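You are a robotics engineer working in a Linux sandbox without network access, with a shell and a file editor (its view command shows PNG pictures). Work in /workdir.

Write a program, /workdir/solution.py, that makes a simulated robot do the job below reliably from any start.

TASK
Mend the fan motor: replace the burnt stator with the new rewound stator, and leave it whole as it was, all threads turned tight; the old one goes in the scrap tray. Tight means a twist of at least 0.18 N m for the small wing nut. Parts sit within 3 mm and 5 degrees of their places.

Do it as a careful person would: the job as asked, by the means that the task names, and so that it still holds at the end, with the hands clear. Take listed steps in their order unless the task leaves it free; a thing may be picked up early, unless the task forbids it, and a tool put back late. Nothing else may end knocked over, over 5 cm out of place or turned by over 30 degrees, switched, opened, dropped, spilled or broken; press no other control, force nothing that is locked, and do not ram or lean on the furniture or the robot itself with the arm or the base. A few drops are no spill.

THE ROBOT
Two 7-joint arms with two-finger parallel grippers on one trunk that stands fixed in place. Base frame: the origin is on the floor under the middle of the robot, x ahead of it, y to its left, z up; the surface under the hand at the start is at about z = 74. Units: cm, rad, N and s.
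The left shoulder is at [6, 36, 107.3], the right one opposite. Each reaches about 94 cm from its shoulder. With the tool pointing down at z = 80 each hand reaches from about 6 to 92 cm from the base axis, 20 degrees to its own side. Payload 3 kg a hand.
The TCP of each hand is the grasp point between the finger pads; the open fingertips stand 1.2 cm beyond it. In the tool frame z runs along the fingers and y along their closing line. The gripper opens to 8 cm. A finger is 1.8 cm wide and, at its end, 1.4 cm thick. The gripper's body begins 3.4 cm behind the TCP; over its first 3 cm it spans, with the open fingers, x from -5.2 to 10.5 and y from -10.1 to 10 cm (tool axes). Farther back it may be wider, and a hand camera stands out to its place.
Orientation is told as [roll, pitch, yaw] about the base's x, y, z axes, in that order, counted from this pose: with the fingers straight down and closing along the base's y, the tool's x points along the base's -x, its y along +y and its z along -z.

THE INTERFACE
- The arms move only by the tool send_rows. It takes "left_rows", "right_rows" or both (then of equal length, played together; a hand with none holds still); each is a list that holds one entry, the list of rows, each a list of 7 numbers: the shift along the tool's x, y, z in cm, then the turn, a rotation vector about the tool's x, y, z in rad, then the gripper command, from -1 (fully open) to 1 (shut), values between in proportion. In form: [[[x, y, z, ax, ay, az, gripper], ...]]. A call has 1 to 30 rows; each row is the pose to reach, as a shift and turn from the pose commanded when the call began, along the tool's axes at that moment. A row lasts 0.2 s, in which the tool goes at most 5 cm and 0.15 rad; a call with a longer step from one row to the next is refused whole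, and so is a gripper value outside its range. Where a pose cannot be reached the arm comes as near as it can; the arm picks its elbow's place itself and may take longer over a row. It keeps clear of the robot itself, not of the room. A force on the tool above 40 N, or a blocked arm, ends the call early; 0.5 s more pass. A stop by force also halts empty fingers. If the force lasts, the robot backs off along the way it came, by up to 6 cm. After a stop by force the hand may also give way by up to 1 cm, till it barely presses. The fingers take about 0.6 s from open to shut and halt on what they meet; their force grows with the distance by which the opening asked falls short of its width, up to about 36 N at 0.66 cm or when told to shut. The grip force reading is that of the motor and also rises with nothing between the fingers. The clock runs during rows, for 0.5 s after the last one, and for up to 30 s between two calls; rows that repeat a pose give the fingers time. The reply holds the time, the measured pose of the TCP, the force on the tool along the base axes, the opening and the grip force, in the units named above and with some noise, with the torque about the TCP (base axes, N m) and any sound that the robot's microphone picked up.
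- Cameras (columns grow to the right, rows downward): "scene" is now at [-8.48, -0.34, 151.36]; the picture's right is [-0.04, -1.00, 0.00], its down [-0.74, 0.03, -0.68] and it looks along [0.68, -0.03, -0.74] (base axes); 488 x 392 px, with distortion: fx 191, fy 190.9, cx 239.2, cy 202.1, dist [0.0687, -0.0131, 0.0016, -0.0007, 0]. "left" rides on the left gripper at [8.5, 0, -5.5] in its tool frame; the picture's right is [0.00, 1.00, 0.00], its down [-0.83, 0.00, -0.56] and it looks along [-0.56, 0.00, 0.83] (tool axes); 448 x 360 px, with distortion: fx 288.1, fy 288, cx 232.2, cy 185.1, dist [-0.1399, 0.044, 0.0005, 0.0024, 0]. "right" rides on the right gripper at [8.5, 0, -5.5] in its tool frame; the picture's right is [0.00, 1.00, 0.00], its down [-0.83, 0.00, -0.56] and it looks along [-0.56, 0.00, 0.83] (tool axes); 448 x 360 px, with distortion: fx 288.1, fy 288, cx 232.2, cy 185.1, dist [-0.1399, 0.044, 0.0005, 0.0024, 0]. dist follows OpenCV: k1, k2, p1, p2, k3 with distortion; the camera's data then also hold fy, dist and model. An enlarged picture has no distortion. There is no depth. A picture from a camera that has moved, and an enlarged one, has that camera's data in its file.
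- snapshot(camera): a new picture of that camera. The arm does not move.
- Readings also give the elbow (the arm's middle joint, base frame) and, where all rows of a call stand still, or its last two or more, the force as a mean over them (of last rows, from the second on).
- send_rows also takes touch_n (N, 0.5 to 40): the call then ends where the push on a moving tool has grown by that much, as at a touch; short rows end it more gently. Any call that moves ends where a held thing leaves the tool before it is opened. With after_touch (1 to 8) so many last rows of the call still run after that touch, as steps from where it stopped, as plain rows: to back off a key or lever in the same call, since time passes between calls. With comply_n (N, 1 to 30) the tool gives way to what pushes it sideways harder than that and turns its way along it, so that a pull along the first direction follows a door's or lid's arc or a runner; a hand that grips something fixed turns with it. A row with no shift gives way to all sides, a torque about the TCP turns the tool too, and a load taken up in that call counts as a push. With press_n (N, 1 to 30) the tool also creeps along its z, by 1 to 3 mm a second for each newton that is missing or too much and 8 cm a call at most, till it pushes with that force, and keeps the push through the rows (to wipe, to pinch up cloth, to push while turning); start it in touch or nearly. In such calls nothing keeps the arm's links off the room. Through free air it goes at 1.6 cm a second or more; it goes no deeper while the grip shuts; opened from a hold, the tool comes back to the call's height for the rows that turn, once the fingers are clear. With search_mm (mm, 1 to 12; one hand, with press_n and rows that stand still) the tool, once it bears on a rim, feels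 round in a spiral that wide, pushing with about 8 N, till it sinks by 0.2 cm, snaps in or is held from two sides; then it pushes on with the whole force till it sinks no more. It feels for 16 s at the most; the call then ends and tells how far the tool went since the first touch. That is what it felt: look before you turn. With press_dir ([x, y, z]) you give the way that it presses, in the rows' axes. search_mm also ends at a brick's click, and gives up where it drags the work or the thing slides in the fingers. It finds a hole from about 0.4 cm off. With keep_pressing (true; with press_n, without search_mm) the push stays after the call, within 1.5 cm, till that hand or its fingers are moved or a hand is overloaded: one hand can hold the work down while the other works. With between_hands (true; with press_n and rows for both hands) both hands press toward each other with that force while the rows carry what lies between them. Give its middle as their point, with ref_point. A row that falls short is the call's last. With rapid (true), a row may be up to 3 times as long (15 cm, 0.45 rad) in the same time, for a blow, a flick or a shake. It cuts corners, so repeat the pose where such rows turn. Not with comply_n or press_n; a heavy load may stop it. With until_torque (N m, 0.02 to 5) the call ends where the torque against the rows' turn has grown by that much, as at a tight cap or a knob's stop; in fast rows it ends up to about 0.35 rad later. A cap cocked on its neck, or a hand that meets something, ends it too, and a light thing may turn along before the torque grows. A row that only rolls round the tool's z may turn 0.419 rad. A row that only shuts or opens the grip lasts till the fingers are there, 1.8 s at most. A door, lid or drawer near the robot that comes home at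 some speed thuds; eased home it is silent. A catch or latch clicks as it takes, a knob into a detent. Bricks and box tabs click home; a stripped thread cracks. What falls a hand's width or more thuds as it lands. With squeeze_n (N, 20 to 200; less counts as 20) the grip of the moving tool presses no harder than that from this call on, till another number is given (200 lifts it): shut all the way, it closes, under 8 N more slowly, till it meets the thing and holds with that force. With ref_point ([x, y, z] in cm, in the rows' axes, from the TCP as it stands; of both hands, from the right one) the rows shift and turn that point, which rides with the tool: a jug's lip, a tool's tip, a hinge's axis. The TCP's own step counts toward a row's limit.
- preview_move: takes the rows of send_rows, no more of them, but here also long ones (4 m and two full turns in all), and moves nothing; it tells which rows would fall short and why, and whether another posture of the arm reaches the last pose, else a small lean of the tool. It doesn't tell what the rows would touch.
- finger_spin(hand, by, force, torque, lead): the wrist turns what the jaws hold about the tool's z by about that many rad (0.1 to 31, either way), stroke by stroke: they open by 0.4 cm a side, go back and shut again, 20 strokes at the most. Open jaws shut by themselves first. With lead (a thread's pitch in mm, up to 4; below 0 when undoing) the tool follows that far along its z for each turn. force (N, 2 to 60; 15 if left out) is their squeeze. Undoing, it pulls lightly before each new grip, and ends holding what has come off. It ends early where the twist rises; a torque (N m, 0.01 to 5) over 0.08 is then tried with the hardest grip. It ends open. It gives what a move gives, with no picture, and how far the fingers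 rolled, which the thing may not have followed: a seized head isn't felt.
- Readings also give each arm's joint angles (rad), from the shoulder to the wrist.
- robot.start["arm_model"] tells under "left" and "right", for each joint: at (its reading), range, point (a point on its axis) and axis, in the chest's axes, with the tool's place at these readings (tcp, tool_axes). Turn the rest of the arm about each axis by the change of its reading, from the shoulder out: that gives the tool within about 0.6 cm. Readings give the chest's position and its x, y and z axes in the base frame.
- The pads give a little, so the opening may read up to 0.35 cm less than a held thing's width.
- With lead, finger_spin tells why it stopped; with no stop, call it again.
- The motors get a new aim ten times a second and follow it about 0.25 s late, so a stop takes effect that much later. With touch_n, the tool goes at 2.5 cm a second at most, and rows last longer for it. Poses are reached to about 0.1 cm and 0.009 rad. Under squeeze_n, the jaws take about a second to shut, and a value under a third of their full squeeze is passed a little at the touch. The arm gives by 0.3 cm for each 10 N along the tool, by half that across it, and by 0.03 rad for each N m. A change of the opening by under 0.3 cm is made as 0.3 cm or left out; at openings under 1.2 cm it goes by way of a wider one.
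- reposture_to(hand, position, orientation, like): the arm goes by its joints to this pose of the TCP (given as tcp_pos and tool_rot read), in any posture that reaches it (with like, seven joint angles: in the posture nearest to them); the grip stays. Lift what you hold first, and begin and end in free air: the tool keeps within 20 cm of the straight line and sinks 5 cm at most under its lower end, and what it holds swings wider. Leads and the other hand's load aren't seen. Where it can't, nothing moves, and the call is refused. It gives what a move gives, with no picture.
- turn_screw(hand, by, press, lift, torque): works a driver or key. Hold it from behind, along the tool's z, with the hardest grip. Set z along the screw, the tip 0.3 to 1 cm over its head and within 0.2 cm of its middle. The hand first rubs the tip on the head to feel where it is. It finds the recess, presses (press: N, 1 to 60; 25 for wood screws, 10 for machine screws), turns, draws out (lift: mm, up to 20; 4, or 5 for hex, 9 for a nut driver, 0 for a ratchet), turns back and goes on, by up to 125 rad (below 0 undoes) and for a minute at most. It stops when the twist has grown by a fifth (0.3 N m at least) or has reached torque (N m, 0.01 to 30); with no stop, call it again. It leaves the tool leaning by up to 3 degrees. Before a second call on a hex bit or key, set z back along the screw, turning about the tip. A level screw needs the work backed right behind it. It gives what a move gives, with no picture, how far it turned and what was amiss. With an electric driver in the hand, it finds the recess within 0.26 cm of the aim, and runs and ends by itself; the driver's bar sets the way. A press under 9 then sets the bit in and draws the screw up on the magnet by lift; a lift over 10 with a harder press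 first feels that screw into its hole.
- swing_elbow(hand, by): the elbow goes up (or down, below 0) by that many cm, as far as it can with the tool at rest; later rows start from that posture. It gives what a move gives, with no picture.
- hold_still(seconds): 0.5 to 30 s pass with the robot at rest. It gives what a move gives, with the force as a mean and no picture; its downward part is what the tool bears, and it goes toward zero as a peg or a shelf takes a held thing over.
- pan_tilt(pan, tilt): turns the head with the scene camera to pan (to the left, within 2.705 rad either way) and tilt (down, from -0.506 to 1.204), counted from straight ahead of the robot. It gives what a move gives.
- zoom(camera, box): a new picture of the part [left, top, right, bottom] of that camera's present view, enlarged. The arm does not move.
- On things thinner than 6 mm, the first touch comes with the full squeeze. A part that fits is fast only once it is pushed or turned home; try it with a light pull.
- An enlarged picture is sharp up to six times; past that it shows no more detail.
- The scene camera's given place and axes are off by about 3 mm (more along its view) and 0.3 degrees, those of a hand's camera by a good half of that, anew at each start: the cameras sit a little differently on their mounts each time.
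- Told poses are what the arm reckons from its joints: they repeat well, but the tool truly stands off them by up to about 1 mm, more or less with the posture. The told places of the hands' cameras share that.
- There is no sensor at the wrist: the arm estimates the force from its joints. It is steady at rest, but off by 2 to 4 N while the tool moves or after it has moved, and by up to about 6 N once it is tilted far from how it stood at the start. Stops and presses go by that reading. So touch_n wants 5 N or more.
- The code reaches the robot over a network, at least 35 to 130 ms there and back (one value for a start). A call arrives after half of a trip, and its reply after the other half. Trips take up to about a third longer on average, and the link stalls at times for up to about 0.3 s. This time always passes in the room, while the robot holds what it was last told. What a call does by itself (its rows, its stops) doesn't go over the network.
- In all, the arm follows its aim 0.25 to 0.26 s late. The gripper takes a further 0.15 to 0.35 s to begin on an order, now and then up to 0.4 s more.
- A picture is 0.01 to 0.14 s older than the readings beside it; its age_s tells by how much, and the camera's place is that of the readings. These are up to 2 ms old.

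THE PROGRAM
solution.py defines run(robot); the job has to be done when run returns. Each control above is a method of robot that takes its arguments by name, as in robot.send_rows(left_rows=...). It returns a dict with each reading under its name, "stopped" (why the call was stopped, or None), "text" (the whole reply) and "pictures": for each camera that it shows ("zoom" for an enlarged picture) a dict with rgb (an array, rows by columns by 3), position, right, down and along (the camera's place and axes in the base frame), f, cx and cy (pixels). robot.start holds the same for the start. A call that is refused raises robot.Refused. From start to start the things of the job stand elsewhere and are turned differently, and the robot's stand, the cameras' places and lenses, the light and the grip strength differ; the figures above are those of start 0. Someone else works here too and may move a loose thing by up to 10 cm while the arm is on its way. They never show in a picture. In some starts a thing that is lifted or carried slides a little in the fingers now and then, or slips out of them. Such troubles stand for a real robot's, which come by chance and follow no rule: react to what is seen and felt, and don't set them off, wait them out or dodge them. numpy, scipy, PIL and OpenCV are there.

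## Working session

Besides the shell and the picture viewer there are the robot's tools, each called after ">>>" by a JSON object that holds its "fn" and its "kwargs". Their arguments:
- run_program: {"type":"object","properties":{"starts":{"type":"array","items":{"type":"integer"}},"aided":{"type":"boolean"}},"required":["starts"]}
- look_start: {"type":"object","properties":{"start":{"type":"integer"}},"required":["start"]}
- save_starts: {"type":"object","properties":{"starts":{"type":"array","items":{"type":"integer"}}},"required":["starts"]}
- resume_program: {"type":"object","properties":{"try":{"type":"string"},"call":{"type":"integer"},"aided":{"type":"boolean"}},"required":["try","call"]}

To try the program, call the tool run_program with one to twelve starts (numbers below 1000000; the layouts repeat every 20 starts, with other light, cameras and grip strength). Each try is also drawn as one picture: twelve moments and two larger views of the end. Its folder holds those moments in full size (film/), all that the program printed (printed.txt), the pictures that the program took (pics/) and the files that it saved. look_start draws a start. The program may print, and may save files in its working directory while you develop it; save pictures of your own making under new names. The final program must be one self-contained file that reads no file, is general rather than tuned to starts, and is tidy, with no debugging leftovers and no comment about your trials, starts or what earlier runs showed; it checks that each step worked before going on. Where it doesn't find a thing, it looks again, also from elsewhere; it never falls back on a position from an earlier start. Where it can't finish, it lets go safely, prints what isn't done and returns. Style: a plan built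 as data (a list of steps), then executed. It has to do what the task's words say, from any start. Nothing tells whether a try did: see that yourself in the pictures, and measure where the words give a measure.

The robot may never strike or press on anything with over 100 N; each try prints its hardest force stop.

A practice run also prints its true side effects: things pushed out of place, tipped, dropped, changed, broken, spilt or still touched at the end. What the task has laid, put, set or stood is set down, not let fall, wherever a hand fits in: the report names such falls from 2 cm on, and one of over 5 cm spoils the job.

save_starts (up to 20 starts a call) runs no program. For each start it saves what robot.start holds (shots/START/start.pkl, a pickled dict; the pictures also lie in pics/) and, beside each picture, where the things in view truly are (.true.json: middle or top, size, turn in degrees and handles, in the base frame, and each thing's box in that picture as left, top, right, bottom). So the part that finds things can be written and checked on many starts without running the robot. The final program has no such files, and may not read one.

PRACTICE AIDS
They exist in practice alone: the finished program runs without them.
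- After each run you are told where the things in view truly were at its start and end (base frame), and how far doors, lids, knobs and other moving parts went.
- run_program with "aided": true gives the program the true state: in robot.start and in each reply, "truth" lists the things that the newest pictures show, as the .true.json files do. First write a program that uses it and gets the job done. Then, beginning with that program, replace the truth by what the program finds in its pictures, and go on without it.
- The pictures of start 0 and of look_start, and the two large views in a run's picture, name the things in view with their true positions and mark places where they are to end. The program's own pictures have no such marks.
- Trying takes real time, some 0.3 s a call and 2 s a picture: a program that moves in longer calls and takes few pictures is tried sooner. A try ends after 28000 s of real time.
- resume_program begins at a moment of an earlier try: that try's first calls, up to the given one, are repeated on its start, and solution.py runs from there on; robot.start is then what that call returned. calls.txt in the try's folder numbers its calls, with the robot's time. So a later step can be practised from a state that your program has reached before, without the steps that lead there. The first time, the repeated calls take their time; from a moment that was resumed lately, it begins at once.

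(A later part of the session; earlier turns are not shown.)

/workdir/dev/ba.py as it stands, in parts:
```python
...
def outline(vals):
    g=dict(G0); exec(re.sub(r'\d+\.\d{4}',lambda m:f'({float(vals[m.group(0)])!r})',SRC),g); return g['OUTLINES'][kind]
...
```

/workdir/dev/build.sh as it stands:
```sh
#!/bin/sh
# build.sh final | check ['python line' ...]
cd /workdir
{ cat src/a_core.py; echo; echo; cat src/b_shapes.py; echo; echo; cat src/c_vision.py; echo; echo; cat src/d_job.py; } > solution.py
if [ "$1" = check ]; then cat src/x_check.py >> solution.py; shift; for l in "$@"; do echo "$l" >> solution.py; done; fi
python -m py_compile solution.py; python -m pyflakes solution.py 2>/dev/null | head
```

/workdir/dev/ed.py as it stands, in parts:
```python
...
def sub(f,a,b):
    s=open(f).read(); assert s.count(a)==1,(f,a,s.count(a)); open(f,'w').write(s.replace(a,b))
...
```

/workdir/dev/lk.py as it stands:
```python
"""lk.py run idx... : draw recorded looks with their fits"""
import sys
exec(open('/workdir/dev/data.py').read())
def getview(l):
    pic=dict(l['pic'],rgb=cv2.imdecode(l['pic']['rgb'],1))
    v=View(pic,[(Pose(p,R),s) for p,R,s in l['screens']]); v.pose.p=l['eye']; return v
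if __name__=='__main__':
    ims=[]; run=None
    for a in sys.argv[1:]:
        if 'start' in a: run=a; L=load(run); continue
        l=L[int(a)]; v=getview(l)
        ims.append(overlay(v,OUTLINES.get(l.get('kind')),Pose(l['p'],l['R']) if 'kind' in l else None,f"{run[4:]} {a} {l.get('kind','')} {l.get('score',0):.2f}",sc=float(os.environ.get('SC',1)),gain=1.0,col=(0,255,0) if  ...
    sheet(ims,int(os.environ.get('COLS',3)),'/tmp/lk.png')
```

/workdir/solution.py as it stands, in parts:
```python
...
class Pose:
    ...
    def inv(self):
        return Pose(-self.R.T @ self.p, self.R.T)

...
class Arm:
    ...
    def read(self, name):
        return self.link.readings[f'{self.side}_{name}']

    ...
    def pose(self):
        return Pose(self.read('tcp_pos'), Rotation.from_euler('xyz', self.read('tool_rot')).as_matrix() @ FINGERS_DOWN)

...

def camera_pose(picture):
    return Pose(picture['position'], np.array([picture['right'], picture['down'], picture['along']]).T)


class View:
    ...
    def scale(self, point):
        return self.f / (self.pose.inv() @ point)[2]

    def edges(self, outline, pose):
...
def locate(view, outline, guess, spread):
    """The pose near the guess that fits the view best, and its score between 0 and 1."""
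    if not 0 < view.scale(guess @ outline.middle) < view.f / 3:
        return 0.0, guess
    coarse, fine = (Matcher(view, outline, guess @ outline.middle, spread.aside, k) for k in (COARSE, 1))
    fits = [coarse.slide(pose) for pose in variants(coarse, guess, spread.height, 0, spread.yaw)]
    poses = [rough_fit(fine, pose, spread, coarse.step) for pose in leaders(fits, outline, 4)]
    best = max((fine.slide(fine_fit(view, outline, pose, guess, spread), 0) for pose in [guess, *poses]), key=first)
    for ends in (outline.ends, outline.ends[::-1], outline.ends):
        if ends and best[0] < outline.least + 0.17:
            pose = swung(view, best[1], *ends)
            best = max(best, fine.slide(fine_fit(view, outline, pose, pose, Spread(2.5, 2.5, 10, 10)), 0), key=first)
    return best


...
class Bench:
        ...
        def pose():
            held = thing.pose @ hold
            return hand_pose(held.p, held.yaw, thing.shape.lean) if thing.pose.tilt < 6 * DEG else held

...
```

```bash
cd /workdir && cat src/x_check.py; cat dev/ed.py dev/lg.sh; cat dev/redo.py; cat dev/offline.py; cat /tmp/p3.py /tmp/t4.py
```

```text
# ---- development only: logging, comparing with the truth, recording pictures
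import pickle, builtins, time, traceback, sys
LIMIT=2000; STOP=None; INJECT={}; KEEP=True
NAMES={'housing':['motor housing'],'capacitor':['clip-on capacitor'],'cover':['top cover'],'ring':['thrust ring'],'bearing':['upper bearing'],'stator':['burnt stator','rewound stator'],'tray':['scrap tray'],'leaflet':['motor leaflet'],'nut':['small wing nut'],'stud':['motor housing'],'shaft':['burnt stator','rewound stator']}
MID={'housing':(0,0,6.0),'stator':(0,0,5.85),'bearing':(0,0,.55),'ring':(0,0,.35),'cover':(0.93,0,2.5),'capacitor':(1.72,0,2.6),'nut':(0,0,.9),'tray':(0,0,1.5),'leaflet':(9.65,0,13.3),'stud':(0,0,0),'shaft':(0,0,5.85)}
LOOKS=[]; LAST={}; NC=[0]; SEEN={}
_LOG=open('log.txt','w')
np.set_printoptions(precision=2,suppress=True,linewidth=200)
def print(*a):
    builtins.print(*a,file=_LOG,flush=True)
    if sys.exc_info()[0] not in (None,Trouble): builtins.print(' EXCEPTION',traceback.format_exc(),file=_LOG,flush=True); builtins.print('EXCEPTION')
    if not str(a[0]).startswith((' ','done')): builtins.print(' '.join(map(str,a))[:160])
_call=Link.call
def call(self,name,**k):
    NC[0]+=1; r=_call(self,name,**k); LAST['clock']=r.get('clock',LAST.get('clock'))
    if (LAST['clock'] or 0)>LIMIT: raise SystemError('clock')
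    if name=='zoom':
        LAST['zoom']=r
        for t in r.get('truth',[]):
            if 'nut' in t['name']: continue
            o=SEEN.get(t['name']); SEEN[t['name']]=t
    if name=='preview_move' and 'every row' not in r['text']: print('      PREVIEW',r['text'][:150])
    if r.get('sound') or 'thud' in r['text'] or 'crack' in r['text']: print('      SOUND',r.get('clock'),[l for l in r['text'].splitlines() if 'sound' in l.lower()])
    return r
Link.call=call
_look=Camera.look
def look(self,points,others=()):
    v=_look(self,points,others); LAST['view']=v
    pic=dict(LAST['zoom']['pictures']['zoom'])
    pic['rgb']=cv2.imencode('.png',pic['rgb'])[1] if KEEP else None
    LOOKS.append(dict(cam=self.name,pic=pic,eye=v.pose.p,screens=[(p.p,p.R,s) for p,s in v.screens],truth=LAST['zoom'].get('truth'),clock=LAST['clock'],tag='look'))
    return v
Camera.look=look
_locate=locate
def locate(view,outline,guess,spread):
    r=_locate(view,outline,guess,spread); LAST['fit']=r; return r
_scan=scan
def scan(*a):
    r=_scan(*a); LAST['fit']=r; return r
def versus(kind,pose):
    T=[t for t in LAST['zoom'].get('truth') or [] if t['name'] in NAMES[kind]]
    if not T or kind=='stud': return ''
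    c=pose@vec(*MID[kind]); t=min(T,key=lambda t:norm(vec(*t['centre'])-c)); 
    if 'foot_top_z' in t: t=dict(t,centre=[*t['centre'][:2],(t['centre'][2]+np.mean(t['foot_top_z']))/2])
    yaw=(t['yaw']+(0 if kind in('nut','capacitor') else 90))*DEG
    dy=wrap(pose.yaw-yaw,0,OUTLINES[kind].period)/DEG if OUTLINES[kind].period and kind!='stator' else 0
    e=c-t['centre']
    return f" ERR {e} yaw {dy:.1f} truetilt {t['tilt']}"+(' BAD' if norm(e)>0.45 else '')
def logged(f,tag):
    def g(self,kind,*a):
        t0=time.process_time(); res=f(self,kind,*a); score,raw=res[0],LAST['fit'][1]; pose=res[1] if score>OUTLINES[kind].least else None; guess=a[0].p if tag=='measure' else a[0]
        LOOKS[-1].update(tag=tag,kind=kind,score=score,p=raw.p,R=raw.R,ok=bool(pose),args=[(x.p,x.R) if isinstance(x,Pose) else vars(x) if isinstance(x,Spread) else x for x in a[:-1] if np.size(x)<100])
        q=pose or raw
        print(f"   #{len(LOOKS)-1} {LAST['clock']} {self.name[0]} {tag} {kind} {'ok' if pose else 'NONE'} {score:.2f} p={q.p} yaw {q.yaw/DEG:.0f} tilt {raw.tilt/DEG:.1f} d={q.p-guess} {time.process_time()-t0:.1f}s"+(f" w={self.arm.width}" if self.arm else '')+versus(kind,q))
        return res
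    return g
Camera.fit=logged(Camera.fit,'measure'); Camera.spot=logged(Camera.spot,'spot')
_calibrate=Camera.calibrate
def calibrate(self):
    o=self.offset; _calibrate(self); print('   calibrate',self.name,f"{LAST['fit'][0]:.2f}",self.offset-o)
Camera.calibrate=calibrate
_send=Arm.send
def send(self,poses,**o):
    try: return _send(self,poses,**o)
    finally:
        r=self.link.readings
        if r['stopped'] or 'press_n' in o: print(f"      {r['clock']} {self.side[0]} {list(o.items())[:1]} p={self.pose.p} yaw={self.pose.yaw/DEG:.1f} F={self.force} w={self.width}",(r['stopped'] or '')[:90])
Arm.send=send
import os,re,zlib
RNG=np.random.default_rng(zlib.crc32(os.getcwd().encode()+str(time.time()).encode())); FUSE={}; TILT=0; SPAN=7.0
_take=Arm.take; _pick=Bench.pick_up
def pick_up(self,arm,thing,hold):
    FUSE.clear()
    if RNG.random()<INJECT.get(thing.kind,0) and not LAST.get('dropped'): FUSE[thing.name]=RNG.uniform(0.6,SPAN)
    return _pick(self,arm,thing,hold)
Bench.pick_up=pick_up
def truth_near(job,t):
    r=job.link.call('zoom',camera='scene',box=[0,0,488,392]); T=[x for x in r.get('truth') or [] if x['name'] in NAMES[t.kind]]
    return [(np.round(vec(*x['centre'])-job.housing.pose.p,1).tolist(),x['tilt']) for x in T]
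_send2=Arm.send
def send(self,poses,**o):
    t=self.load
    if t and t.name in FUSE and not o:
        k=int(FUSE[t.name]/0.2); FUSE[t.name]-=0.2*len(poses)
        if k<len(poses):
            FUSE.clear(); LAST['dropped']=True
            if TILT:
                axis=toward(RNG.uniform(0,7)); _send2(self,poses); at=self.pose
                self.go(Pose(at.p+up(4),spin(TILT*DEG*axis)@at.R),slack=9); rows=self.rows([self.pose]*4); k=0
            else: rows=self.rows(poses[:k+3]+[poses[:k+3][-1]]*3)
            for r in rows[f'{self.side}_rows'][0][k:]: r[6]=1-min(self.load_width+1.0,8)/4
            self.link.call('send_rows',**rows); print(' INJECTED',t.name,'row',k,'of',len(poses),self.pose.p-LAST['job'].housing.pose.p)
            if TILT: self.load=None; self.go(at.moved(up(5)),slack=9); self.load=t
            return _send2(self,[self.pose]*5)
    return _send2(self,poses,**o)
Arm.send=send
_note=Bench.note_find
def note_find(self,thing,pose):
    _note(self,thing,pose)
    if thing.name in self.places: print(f"  FOUND {thing.name} rel={pose.p-self.housing.pose.p} r={norm(level(pose.p-self.housing.pose.p)):.1f} tilt {pose.tilt/DEG:.0f} mounted {thing.mounted}")
Bench.note_find=note_find
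_shut=Bench.shut_on
def shut_on(self,arm,thing,pose,any_width=False):
    try: return _shut(self,arm,thing,pose,any_width)
    finally:
        if any_width: print(f"  ODD {thing.name} tilt {thing.pose.tilt/DEG:.0f} lean {np.arcsin(pose.R[2,0])/DEG:.0f} askew {np.arccos(np.clip(-pose.R[:,2]@thing.pose.R[:,2],-1,1))/DEG:.0f} line {abs(thing.pose.R.T@pose.R[:,1])} w={arm.width}")
Bench.shut_on=shut_on
_rest=Bench.rest
def rest(self,arm):
    p=arm.pose.p; _rest(self,arm)
    if norm(p-arm.pose.p)>1: print('      HOME',arm.side,vec(*arm.read('joint angles')))
Bench.rest=rest
_wrench=Job.wrench; TW=[]
def twist(self):
    TW.append(f"{self.pose.yaw/DEG:.0f}:{self.read('ft_torque')[2]:.2f}"+(f"w{self.width}" if 0.6<self.width<4 else ''))
    return self.read('ft_torque')[2]
Arm.twist=property(twist)
def wrench(self,*a):
    try: return _wrench(self,*a)
    finally: print('   WRENCH',a[0],round(self.turns[a[0]],2),' '.join(TW)); TW.clear()
Job.wrench=wrench
_choose=Job.choose
def choose(self,thing,targets,ways):
    t0=time.process_time(); way=_choose(self,thing,targets,ways)
    if not way: print('   choose',thing.name,'NO WAY'); return None
    a,h,t=way
    print(f"   choose {thing.name} {a.side} yaw {(thing.pose@h).yaw/DEG:.0f} -> {t.p-level(self.housing.pose.p)} yaw {(t@h).yaw/DEG:.0f} {time.process_time()-t0:.1f}s")
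    return a,h,t
Job.choose=choose
_room=Job.first_with_room
def first_with_room(self,thing,options):
    t0=time.process_time(); a,p,o=_room(self,thing,options); print(f"   upright {thing.name} {a.side} p={p.p} yaw {p.yaw/DEG:.0f} lean {np.arcsin(p.R[2,0])/DEG:.0f} open {o:.1f} {time.process_time()-t0:.1f}s"); return a,p,o
Job.first_with_room=first_with_room
_slide=Job.slide
def slide(self,arm,bearing,*a,**k):
    r=_slide(self,arm,bearing,*a,**k); print(f"  SLIDE Fp={arm.force} zp={arm.pose.p[2]:.2f} hold={arm.hold.p[2]:.2f} w={arm.width}"); return r
Job.slide=slide
def state(job):
    return dict(things={n:(t.kind,t.pose.p,t.pose.R,t.mounted) for n,t in job.things.items()},places={n:(p.p,p.R) for n,p in job.places.items()},turns=dict(job.turns),table=job.table,
                room=job.room,offsets=[job.eyes[a].offset for a in job.arms],opening=[a.opening for a in job.arms],calls=NC[0])
STATE=None; STEPS=None; CYCLE=()
def run(robot):
    STATES={}; begin=0
    if STATE: robot.start.update(robot.hold_still(seconds=0.5)); robot.start['pictures']={h:robot.snapshot(camera=h)['pictures'][h] for h in('left','right','scene')}
    job=Job(robot); LAST['job']=job
    if STATE:
        begin=STATE['step']; job.places={n:Pose(*v) for n,v in STATE['places'].items()}
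        for n,(k,p,R,m) in STATE['things'].items(): job.add(n,k,Pose(p,R),m).spread=RESTING
        job.turns,job.table,job.room=STATE['turns'],STATE['table'],STATE['room']
        for a,o,off in zip(job.arms,STATE['opening'],STATE['offsets']): a.opening=o; job.eyes[a].offset=off
    try:
        for number,step in list(enumerate(STEPS or PLAN))[0 if STEPS else begin:STOP]:
            STATES[number]=dict(state(job),step=number); LAST['dropped']=False
            if step[0] in CYCLE: LAST['dropped']=False
            if not attempt(job,step): [attempt(job,s,1) for s in STAND_DOWN]; print('Not done: '+title(step)); break
            print(f"done: {number} {title(step)} t={job.link.readings['clock']} calls={NC[0]}")
            if step[0] is Job.survey_bench: print('   table',job.table,{n:(*np.round(t.pose.p[:2]).astype(int).tolist(),round(t.pose.yaw/DEG)) for n,t in job.things.items() if not t.mounted})
        else: STATES[number+1]=dict(state(job),step=number+1)
    except Exception: print('ABORT',traceback.format_exc()[-150:]); print(' ',traceback.format_exc())
    finally: pickle.dump(LOOKS,open('looks.pkl','wb')); pickle.dump(STATES,open('states.pkl','wb'))
A='/workdir/src/a_core.py'; V='/workdir/src/c_vision.py'; J='/workdir/src/d_job.py'; B='/workdir/src/b_shapes.py'; X='/workdir/src/x_check.py'
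def sub(f,a,b):
    s=open(f).read(); assert s.count(a)==1,(f,a,s.count(a)); open(f,'w').write(s.replace(a,b))
def block(f,a,b,new):
    """replace from the start of a up to the start of b"""
    s=open(f).read(); assert s.count(a)==1,(f,a,s.count(a)); i=s.index(a); j=s.index(b,i+1); open(f,'w').write(s[:i]+new+s[j:])
#!/bin/sh
# lg.sh run from-pattern lines [width]
grep -v PREVIEW /workdir/runs/$1/log.txt | sed -e 's/  */ /g' -e 's/\[ /[/g' -e 's/ \]/]/g' -e 's/stopped in row/row/' -e 's/ hand): the force on the tool/)/' -e 's/changed by as much.*/touch/' -e 's/passed its limit at \([0-9]* N\).*/LIMIT \1/' -e "s/\[('\([a-z_]*\)', \([0-9.]*\))\]/\1=\2/" -e 's/ measure / /' -e 's/ [0-9.]*s w=/ w=/' -e 's/truetilt/tt/' | awk -v p="$2" '$0~p{q=1} q' | head -$3 | cut -c1-${4:-170}
"""re-run recorded looks with the present vision code and draw them: redo.py run idx..."""
exec(open('/workdir/dev/ev2.py').read().split("\nif __name__")[0])
ims=[]
for a in sys.argv[1:]:
    if 'start' in a: run=a; L=load(run); continue
    l=L[int(a)]; v=getview(l); kind=l['kind']; O=OUTLINES[kind]; t0=time.time()
    if l['tag']=='spot': s,p=scan(v,O,*l['args'][:2],SHAPES[kind].rests)
    else:
        sp=spread_of(l['args'][1])
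        if kind=='stator': sp.yaw=30*DEG
        s,p=locate(v,O,Pose(*l['args'][0]),sp)
    e=error(l,kind,p)
    print(run,a,l['tag'],kind,f"{s:.2f} (was {l['score']:.2f}) p={p.p} tilt {p.tilt/DEG:.1f} axis {p.R[:,2]} {time.time()-t0:.1f}s",e and (e[0],e[2]['tilt']))
    ims.append(overlay(v,O,p,f"{run[4:]} {a} {s:.2f}",sc=float(os.environ.get('SC',1)),gain=1.2,col=(0,255,0) if s>O.least else (0,0,255)))
sheet(ims,int(os.environ.get('COLS',3)),'/tmp/lk.png')
"""offline Job from a saved state: job=make(run,step)"""
import pickle,sys,os
exec(compile(''.join(open(f'/workdir/src/{n}.py').read() for n in ('a_core','b_shapes','c_vision','d_job')),'src','exec'))
np.set_printoptions(precision=2,suppress=True,linewidth=200)
class FakeRobot:
    start=pickle.load(open('/workdir/shots/0/start.pkl','rb'))
    class Refused(Exception): pass
def make(run,step):
    S=pickle.load(open(f'/workdir/runs/{run}/states.pkl','rb'))[step]
    job=Job(FakeRobot()); job.places={n:Pose(*v) for n,v in S['places'].items()}
    for n,(k,p,R,m) in S['things'].items(): job.add(n,k,Pose(p,R),m).spread=RESTING
    job.turns,job.table,job.room=S['turns'],S['table'],S['room']
    job.reaches=lambda arm,poses: True
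    return job
exec(open('/workdir/dev/ev2.py').read().split("\nif __name__")[0])
ims=[]
for run in sorted(glob.glob('/workdir/runs/041_*')):
    run=os.path.basename(run); best=[]
    for k,l in enumerate(load(run)):
        T=[t for t in l['truth'] or [] if t['name']=='burnt stator' and t['tilt']>45]
        if not T or l['tag']!='spot' or l['cam']=='scene': continue
        v=getview(l); c=vec(*T[0]['centre']); off=abs(v.project(c)-v.size/2).max()/v.scale(c)
        best.append((off,k,v,T[0]))
    for off,k,v,t in sorted(best,key=first)[:1]+sorted(best,key=first)[3:4]:
        print(run,k,round(off,1),t); im=overlay(v,None,None,f'{run} {k}',sc=0.9,gain=1.3); ims.append(im)
sheet(ims[:12],4,'/tmp/lk.png')
exec(open('/workdir/dev/offline.py').read())
import time
job=make('038_start55',25); C=job.housing.pose.p
class Stop(Exception): pass
def travel(arm,goal,opening=None): print(arm.side,goal.p-C,round(goal.yaw/DEG),round(np.arcsin(goal.R[2,0])/DEG),'thing yaw',round((goal@arm.hold.inv()).yaw/DEG),'tilt',round((goal@arm.hold.inv()).tilt/DEG)); raise Stop
job.travel=travel
for name,tilt in (('first nut',0),('first nut',118),('capacitor',0),('capacitor',90),('capacitor',-90)):
  for yaw in (0,150):
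    th=job.things[name]; R=spin(up(yaw*DEG))@spin((tilt*DEG,0,0)); th.pose=Pose(vec(68,-16,74)-up((OUTLINES[th.kind].points@R[2]).min()),R); keep=th.pose
    a,p,o=job.first_with_room(th,job.odd_grips(th)); a.load,a.hold=th,th.pose.inv()@p; t0=time.time(); print(name,tilt,yaw,end=' ')
    try: job.tip_up(a)
    except Stop: pass
    a.load=None
  th.pose=Pose((20,50,74))
print(time.time()-t0)
```

```bash
cd /workdir && grep -n -B12 -A22 'EXCEPTION Trace' runs/041_start64/log.txt | cut -c1-200 | head -70; cat dev/ev2.py | head -70
```

```text
219- INJECTED burnt stator row 5 of 17 [  2.51 -15.52  20.38]
220-scrap burnt stator: the burnt stator slipped in the fingers
221-   #139 720.6 r spot stator ok 0.82 p=[64.87 -5.14 76.52] yaw -25 tilt 42.6 d=[-0.73  8.26  2.46] 2.2s w=7.99 ERR [-0.15 -0.02 -0.15] yaw 0.0 truetilt 43
222-  FOUND burnt stator rel=[  1.59 -10.24   2.46] r=10.4 tilt 43 mounted False
223-      HOME right [ 0.04 -0.62 -0.15  2.74 -0.1   1.02 -0.04]
224-   upright burnt stator left p=[ 66.24 -11.91  84.03] yaw -79 lean 0 open 2.7 0.2s
225-   #140 735.0 l measure stator NONE 0.50 p=[65.   -5.31 76.62] yaw -25 tilt 42.3 d=[ 0.13 -0.17  0.1 ] 0.4s w=4.03 ERR [-0.02 -0.16 -0.03] yaw 0.0 truetilt 43
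226-   #142 735.0 l spot stator NONE 0.29 p=[70.4  -7.56 74.6 ] yaw -145 tilt 20.4 d=[ 2.   -0.56  0.54] 2.4s w=4.03 ERR [ 3.03  2.74 -0.89] yaw 0.0 truetilt 43 BAD
227-   #143 735.0 l spot stator NONE 0.30 p=[64.2  -4.84 74.52] yaw 102 tilt 17.0 d=[2.6  4.16 0.47] 2.5s w=4.03 ERR [ 0.11  4.13 -0.86] yaw 0.0 truetilt 43 BAD
228-   #144 735.0 l spot stator NONE 0.31 p=[65.02 -8.43 74.25] yaw 18 tilt 27.5 d=[-2.18  7.36  0.19] 2.8s w=4.03 ERR [ 0.19 -1.95 -1.54] yaw 0.0 truetilt 43 BAD
229-scrap burnt stator: OpenCV(4.12.0) /io/opencv/modules/imgproc/src/resize.cpp:4211: error: (-215:Assertion failed) inv_scale_x > 0 in function 'resize'
230-
231: EXCEPTION Traceback (most recent call last):
232-  File "solution.py", line 1803, in attempt
233-    step[0](job, *step[1:])
234-    ~~~~~~~^^^^^^^^^^^^^^^^
235-  File "solution.py", line 1681, in scrap
236-    arm, hold, target = self.approach(stator, in_tray)
237-                        ~~~~~~~~~~~~~^^^^^^^^^^^^^^^^^
238-  File "solution.py", line 1150, in approach
239-    arm, hold, target = self.way_for(thing, targets)
240-                        ~~~~~~~~~~~~^^^^^^^^^^^^^^^^
241-  File "solution.py", line 1144, in way_for
242-    self.set_right(thing)
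243-    ~~~~~~~~~~~~~~^^^^^^^
244-  File "solution.py", line 1268, in set_right
245-    if not self.look_down_on(arm, thing, thing.pose.inv() @ pose):
246-           ~~~~~~~~~~~~~~~~~^^^^^^^^^^^^^^^^^^^^^^^^^^^^^^^^^^^^^
247-  File "solution.py", line 1132, in look_down_on
248-    self.find(thing, self.eyes[arm])
249-    ~~~~~~~~~^^^^^^^^^^^^^^^^^^^^^^^
250-  File "solution.py", line 996, in find
251-    for score, option in self.sightings(camera, thing, support):
252-                         ~~~~~~~~~~~~~~^^^^^^^^^^^^^^^^^^^^^^^^
253-  File "solution.py", line 977, in sightings
--
269-    small = np.log(cv2.resize(view.rgb, None, fx=self.zoom, fy=self.zoom, interpolation=cv2.INTER_AREA) + 12)
270-                   ~~~~~~~~~~^^^^^^^^^^^^^^^^^^^^^^^^^^^^^^^^^^^^^^^^^^^^^^^^^^^^^^^^^^^^^^^^^^^^^^^^^^
271-cv2.error: OpenCV(4.12.0) /io/opencv/modules/imgproc/src/resize.cpp:4211: error: (-215:Assertion failed) inv_scale_x > 0 in function 'resize'
272-
273-
274-   upright burnt stator left p=[ 66.24 -11.91  84.03] yaw -79 lean 0 open 2.7 0.2s
275-   #146 747.9 l measure stator NONE 0.51 p=[65.03 -5.29 76.61] yaw -25 tilt 42.3 d=[ 0.16 -0.15  0.09] 0.5s w=4.03 ERR [ 0.01 -0.16 -0.04] yaw 0.0 truetilt 43
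276-   #148 747.9 l spot stator ok 0.58 p=[64.99 -5.16 77.03] yaw -26 tilt 43.9 d=[-3.41  1.84  2.98] 2.7s w=4.03 ERR [ 0.01 -0.13  0.27] yaw 0.0 truetilt 43
277-   #149 747.9 l spot stator NONE 0.33 p=[63.53 -4.62 74.33] yaw 102 tilt 22.4 d=[1.53 4.38 0.28] 2.4s w=4.03 ERR [-0.06  4.12 -1.23] yaw 0.0 truetilt 43 BAD
278-   #150 747.9 l spot stator NONE 0.52 p=[65.02 -5.3  76.61] yaw 51 tilt 42.2 d=[-2.18 10.9   2.56] 2.5s w=4.03 ERR [ 0.01 -0.15 -0.03] yaw 0.0 truetilt 43
279-scrap burnt stator: OpenCV(4.12.0) /io/opencv/modules/imgproc/src/resize.cpp:4211: error: (-215:Assertion failed) inv_scale_x > 0 in function 'resize'
280-
281: EXCEPTION Traceback (most recent call last):
282-  File "solution.py", line 1803, in attempt
283-    step[0](job, *step[1:])
284-    ~~~~~~~^^^^^^^^^^^^^^^^
285-  File "solution.py", line 1681, in scrap
286-    arm, hold, target = self.approach(stator, in_tray)
287-                        ~~~~~~~~~~~~~^^^^^^^^^^^^^^^^^
288-  File "solution.py", line 1150, in approach
289-    arm, hold, target = self.way_for(thing, targets)
290-                        ~~~~~~~~~~~~^^^^^^^^^^^^^^^^
291-  File "solution.py", line 1144, in way_for
292-    self.set_right(thing)
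293-    ~~~~~~~~~~~~~~^^^^^^^
294-  File "solution.py", line 1268, in set_right
295-    if not self.look_down_on(arm, thing, thing.pose.inv() @ pose):
296-           ~~~~~~~~~~~~~~~~~^^^^^^^^^^^^^^^^^^^^^^^^^^^^^^^^^^^^^
297-  File "solution.py", line 1132, in look_down_on
298-    self.find(thing, self.eyes[arm])
299-    ~~~~~~~~~^^^^^^^^^^^^^^^^^^^^^^^
300-  File "solution.py", line 996, in find
301-    for score, option in self.sightings(camera, thing, support):
302-                         ~~~~~~~~~~~~~~^^^^^^^^^^^^^^^^^^^^^^^^
"""re-run recorded measures with the present vision code: ev2.py 'run glob' kinds [mode]"""
import sys,glob,time,collections
exec(open('/workdir/dev/lk.py').read().split("if __name__")[0])
np.set_printoptions(precision=2,suppress=True)
TN={'housing':['motor housing'],'capacitor':['clip-on capacitor'],'cover':['top cover'],'ring':['thrust ring'],'bearing':['upper bearing'],'stator':['burnt stator','rewound stator'],'tray':['scrap tray'],'leaflet':['motor leaflet'],'nut':['small wing nut'],'stud':['motor housing']}
MID={'housing':(0,0,6.0),'stator':(0,0,5.85),'bearing':(0,0,.55),'ring':(0,0,.35),'cover':(0.93,0,2.5),'capacitor':(1.72,0,2.6),'nut':(0,0,.9),'tray':(0,0,1.5),'leaflet':(9.65,0,13.3),'stud':(0,0,0)}
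def error(l,kind,pose):
    T=[t for t in l['truth'] or [] if t['name'] in TN[kind]]
    if not T or kind=='stud': return None
    c=pose@vec(*MID[kind]); t=min(T,key=lambda t:norm(vec(*t['centre'])-c))
    z=(t['centre'][2]+np.mean(t['foot_top_z']))/2
    yaw=(t['yaw']+(0 if kind in('nut','capacitor') else 90))*DEG
    dy=wrap(pose.yaw-yaw,0,OUTLINES[kind].period)/DEG if OUTLINES[kind].period and kind!='stator' else 0
    return c-(*t['centre'][:2],z),dy,t
def spread_of(d):
    return Spread(d['aside'],d['height'],d['tilt']/DEG,d['yaw']/DEG)
if __name__=='__main__':
    R=collections.defaultdict(list); kinds=sys.argv[2].split(',')
    for run in sorted(glob.glob('/workdir/runs/'+sys.argv[1])):
        run=os.path.basename(run)
        for k,l in enumerate(load(run)):
            if l['tag']!='measure' or (l['kind'] not in kinds and kinds!=['all']): continue
            kind=l['kind']; g=Pose(*l['args'][0]); sp=spread_of(l['args'][1]); v=getview(l)
            if kind=='stator': sp.yaw=30*DEG
            if len(sys.argv)>3: exec(sys.argv[3])
            t0=time.process_time(); s,p=locate(v,OUTLINES[kind],g,sp); p=levelled(kind,p); dt=time.process_time()-t0
            e=error(l,kind,p)
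            if e is None: R[kind].append((s,0,0,0,dt)); continue
            R[kind].append((s,norm(e[0][:2]),abs(e[0][2]),abs(e[1]),dt))
            if norm(e[0])>0.3 or abs(e[1])>3 or s<OUTLINES[kind].least+0.03: print(run,k,kind,f"{s:.2f} (was {l['score']:.2f})",e[0],f"yaw {e[1]:.1f} tt {e[2]['tilt']} aside {sp.aside} h {sp.height} {dt:.1f}s")
    for kind,r in R.items():
        r=np.array(r); print(kind,len(r),'score min/5%/med',np.percentile(r[:,0],[0,5,50]),'xy,z,yaw 50%',np.median(r[:,1:4],0),'95%',np.percentile(r[:,1:4],95,axis=0),f'time {r[:,4].mean():.2f} max {r[:,4].max():.1f}')
```

```bash
cd /workdir && sed -n 254,268p runs/041_start64/log.txt | cut -c1-160; python - <<'E'
exec(open('dev/ed.py').read())
sub(V,"        return self.f / (self.pose.inv() @ point)[2]\n","        return self.f / max((self.pose.inv() @ point)[2], NEAREST)\n")
sub(V,"    if not 0 < view.scale(guess @ outline.middle) < view.f / 3:\n","    if (view.pose.inv() @ guess @ outline.middle)[2] < NEAREST:\n")
sub(V,"def camera_pose(picture):","NEAREST = 3.0\n\n\ndef camera_pose(picture):")
E
dev/build.sh final; cp -r src /tmp/src_042; wc solution.py; awk 'length>150' solution.py | wc -l
```

```text
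    yield camera.fit(thing.kind, self.place_of(thing).moved(up(way)), Spread(max(extent / 2, 0.8), way + 0.5, 12, 180), others)
          ~~~~~~~~~~^^^^^^^^^^^^^^^^^^^^^^^^^^^^^^^^^^^^^^^^^^^^^^^^^^^^^^^^^^^^^^^^^^^^^^^^^^^^^^^^^^^^^^^^^^^^^^^^^^^^^^^^^^^
  File "solution.py", line 1871, in g
    t0=time.process_time(); res=f(self,kind,*a); score,raw=res[0],LAST['fit'][1]; pose=res[1] if score>OUTLINES[kind].least else None; guess=a[0].p if tag=='mea
                                ~^^^^^^^^^^^^^^
  File "solution.py", line 815, in fit
    score, pose = locate(view, outline, guess, spread)
                  ~~~~~~^^^^^^^^^^^^^^^^^^^^^^^^^^^^^^
  File "solution.py", line 1856, in locate
    r=_locate(view,outline,guess,spread); LAST['fit']=r; return r
  File "solution.py", line 679, in locate
    pose = swung(view, best[1], *ends)
  File "solution.py", line 662, in swung
    matcher = Matcher(view, loose, pivot + old, 0.6 * norm(old))
  File "solution.py", line 567, in __init__
 1821 10801 89454 solution.py
3
```

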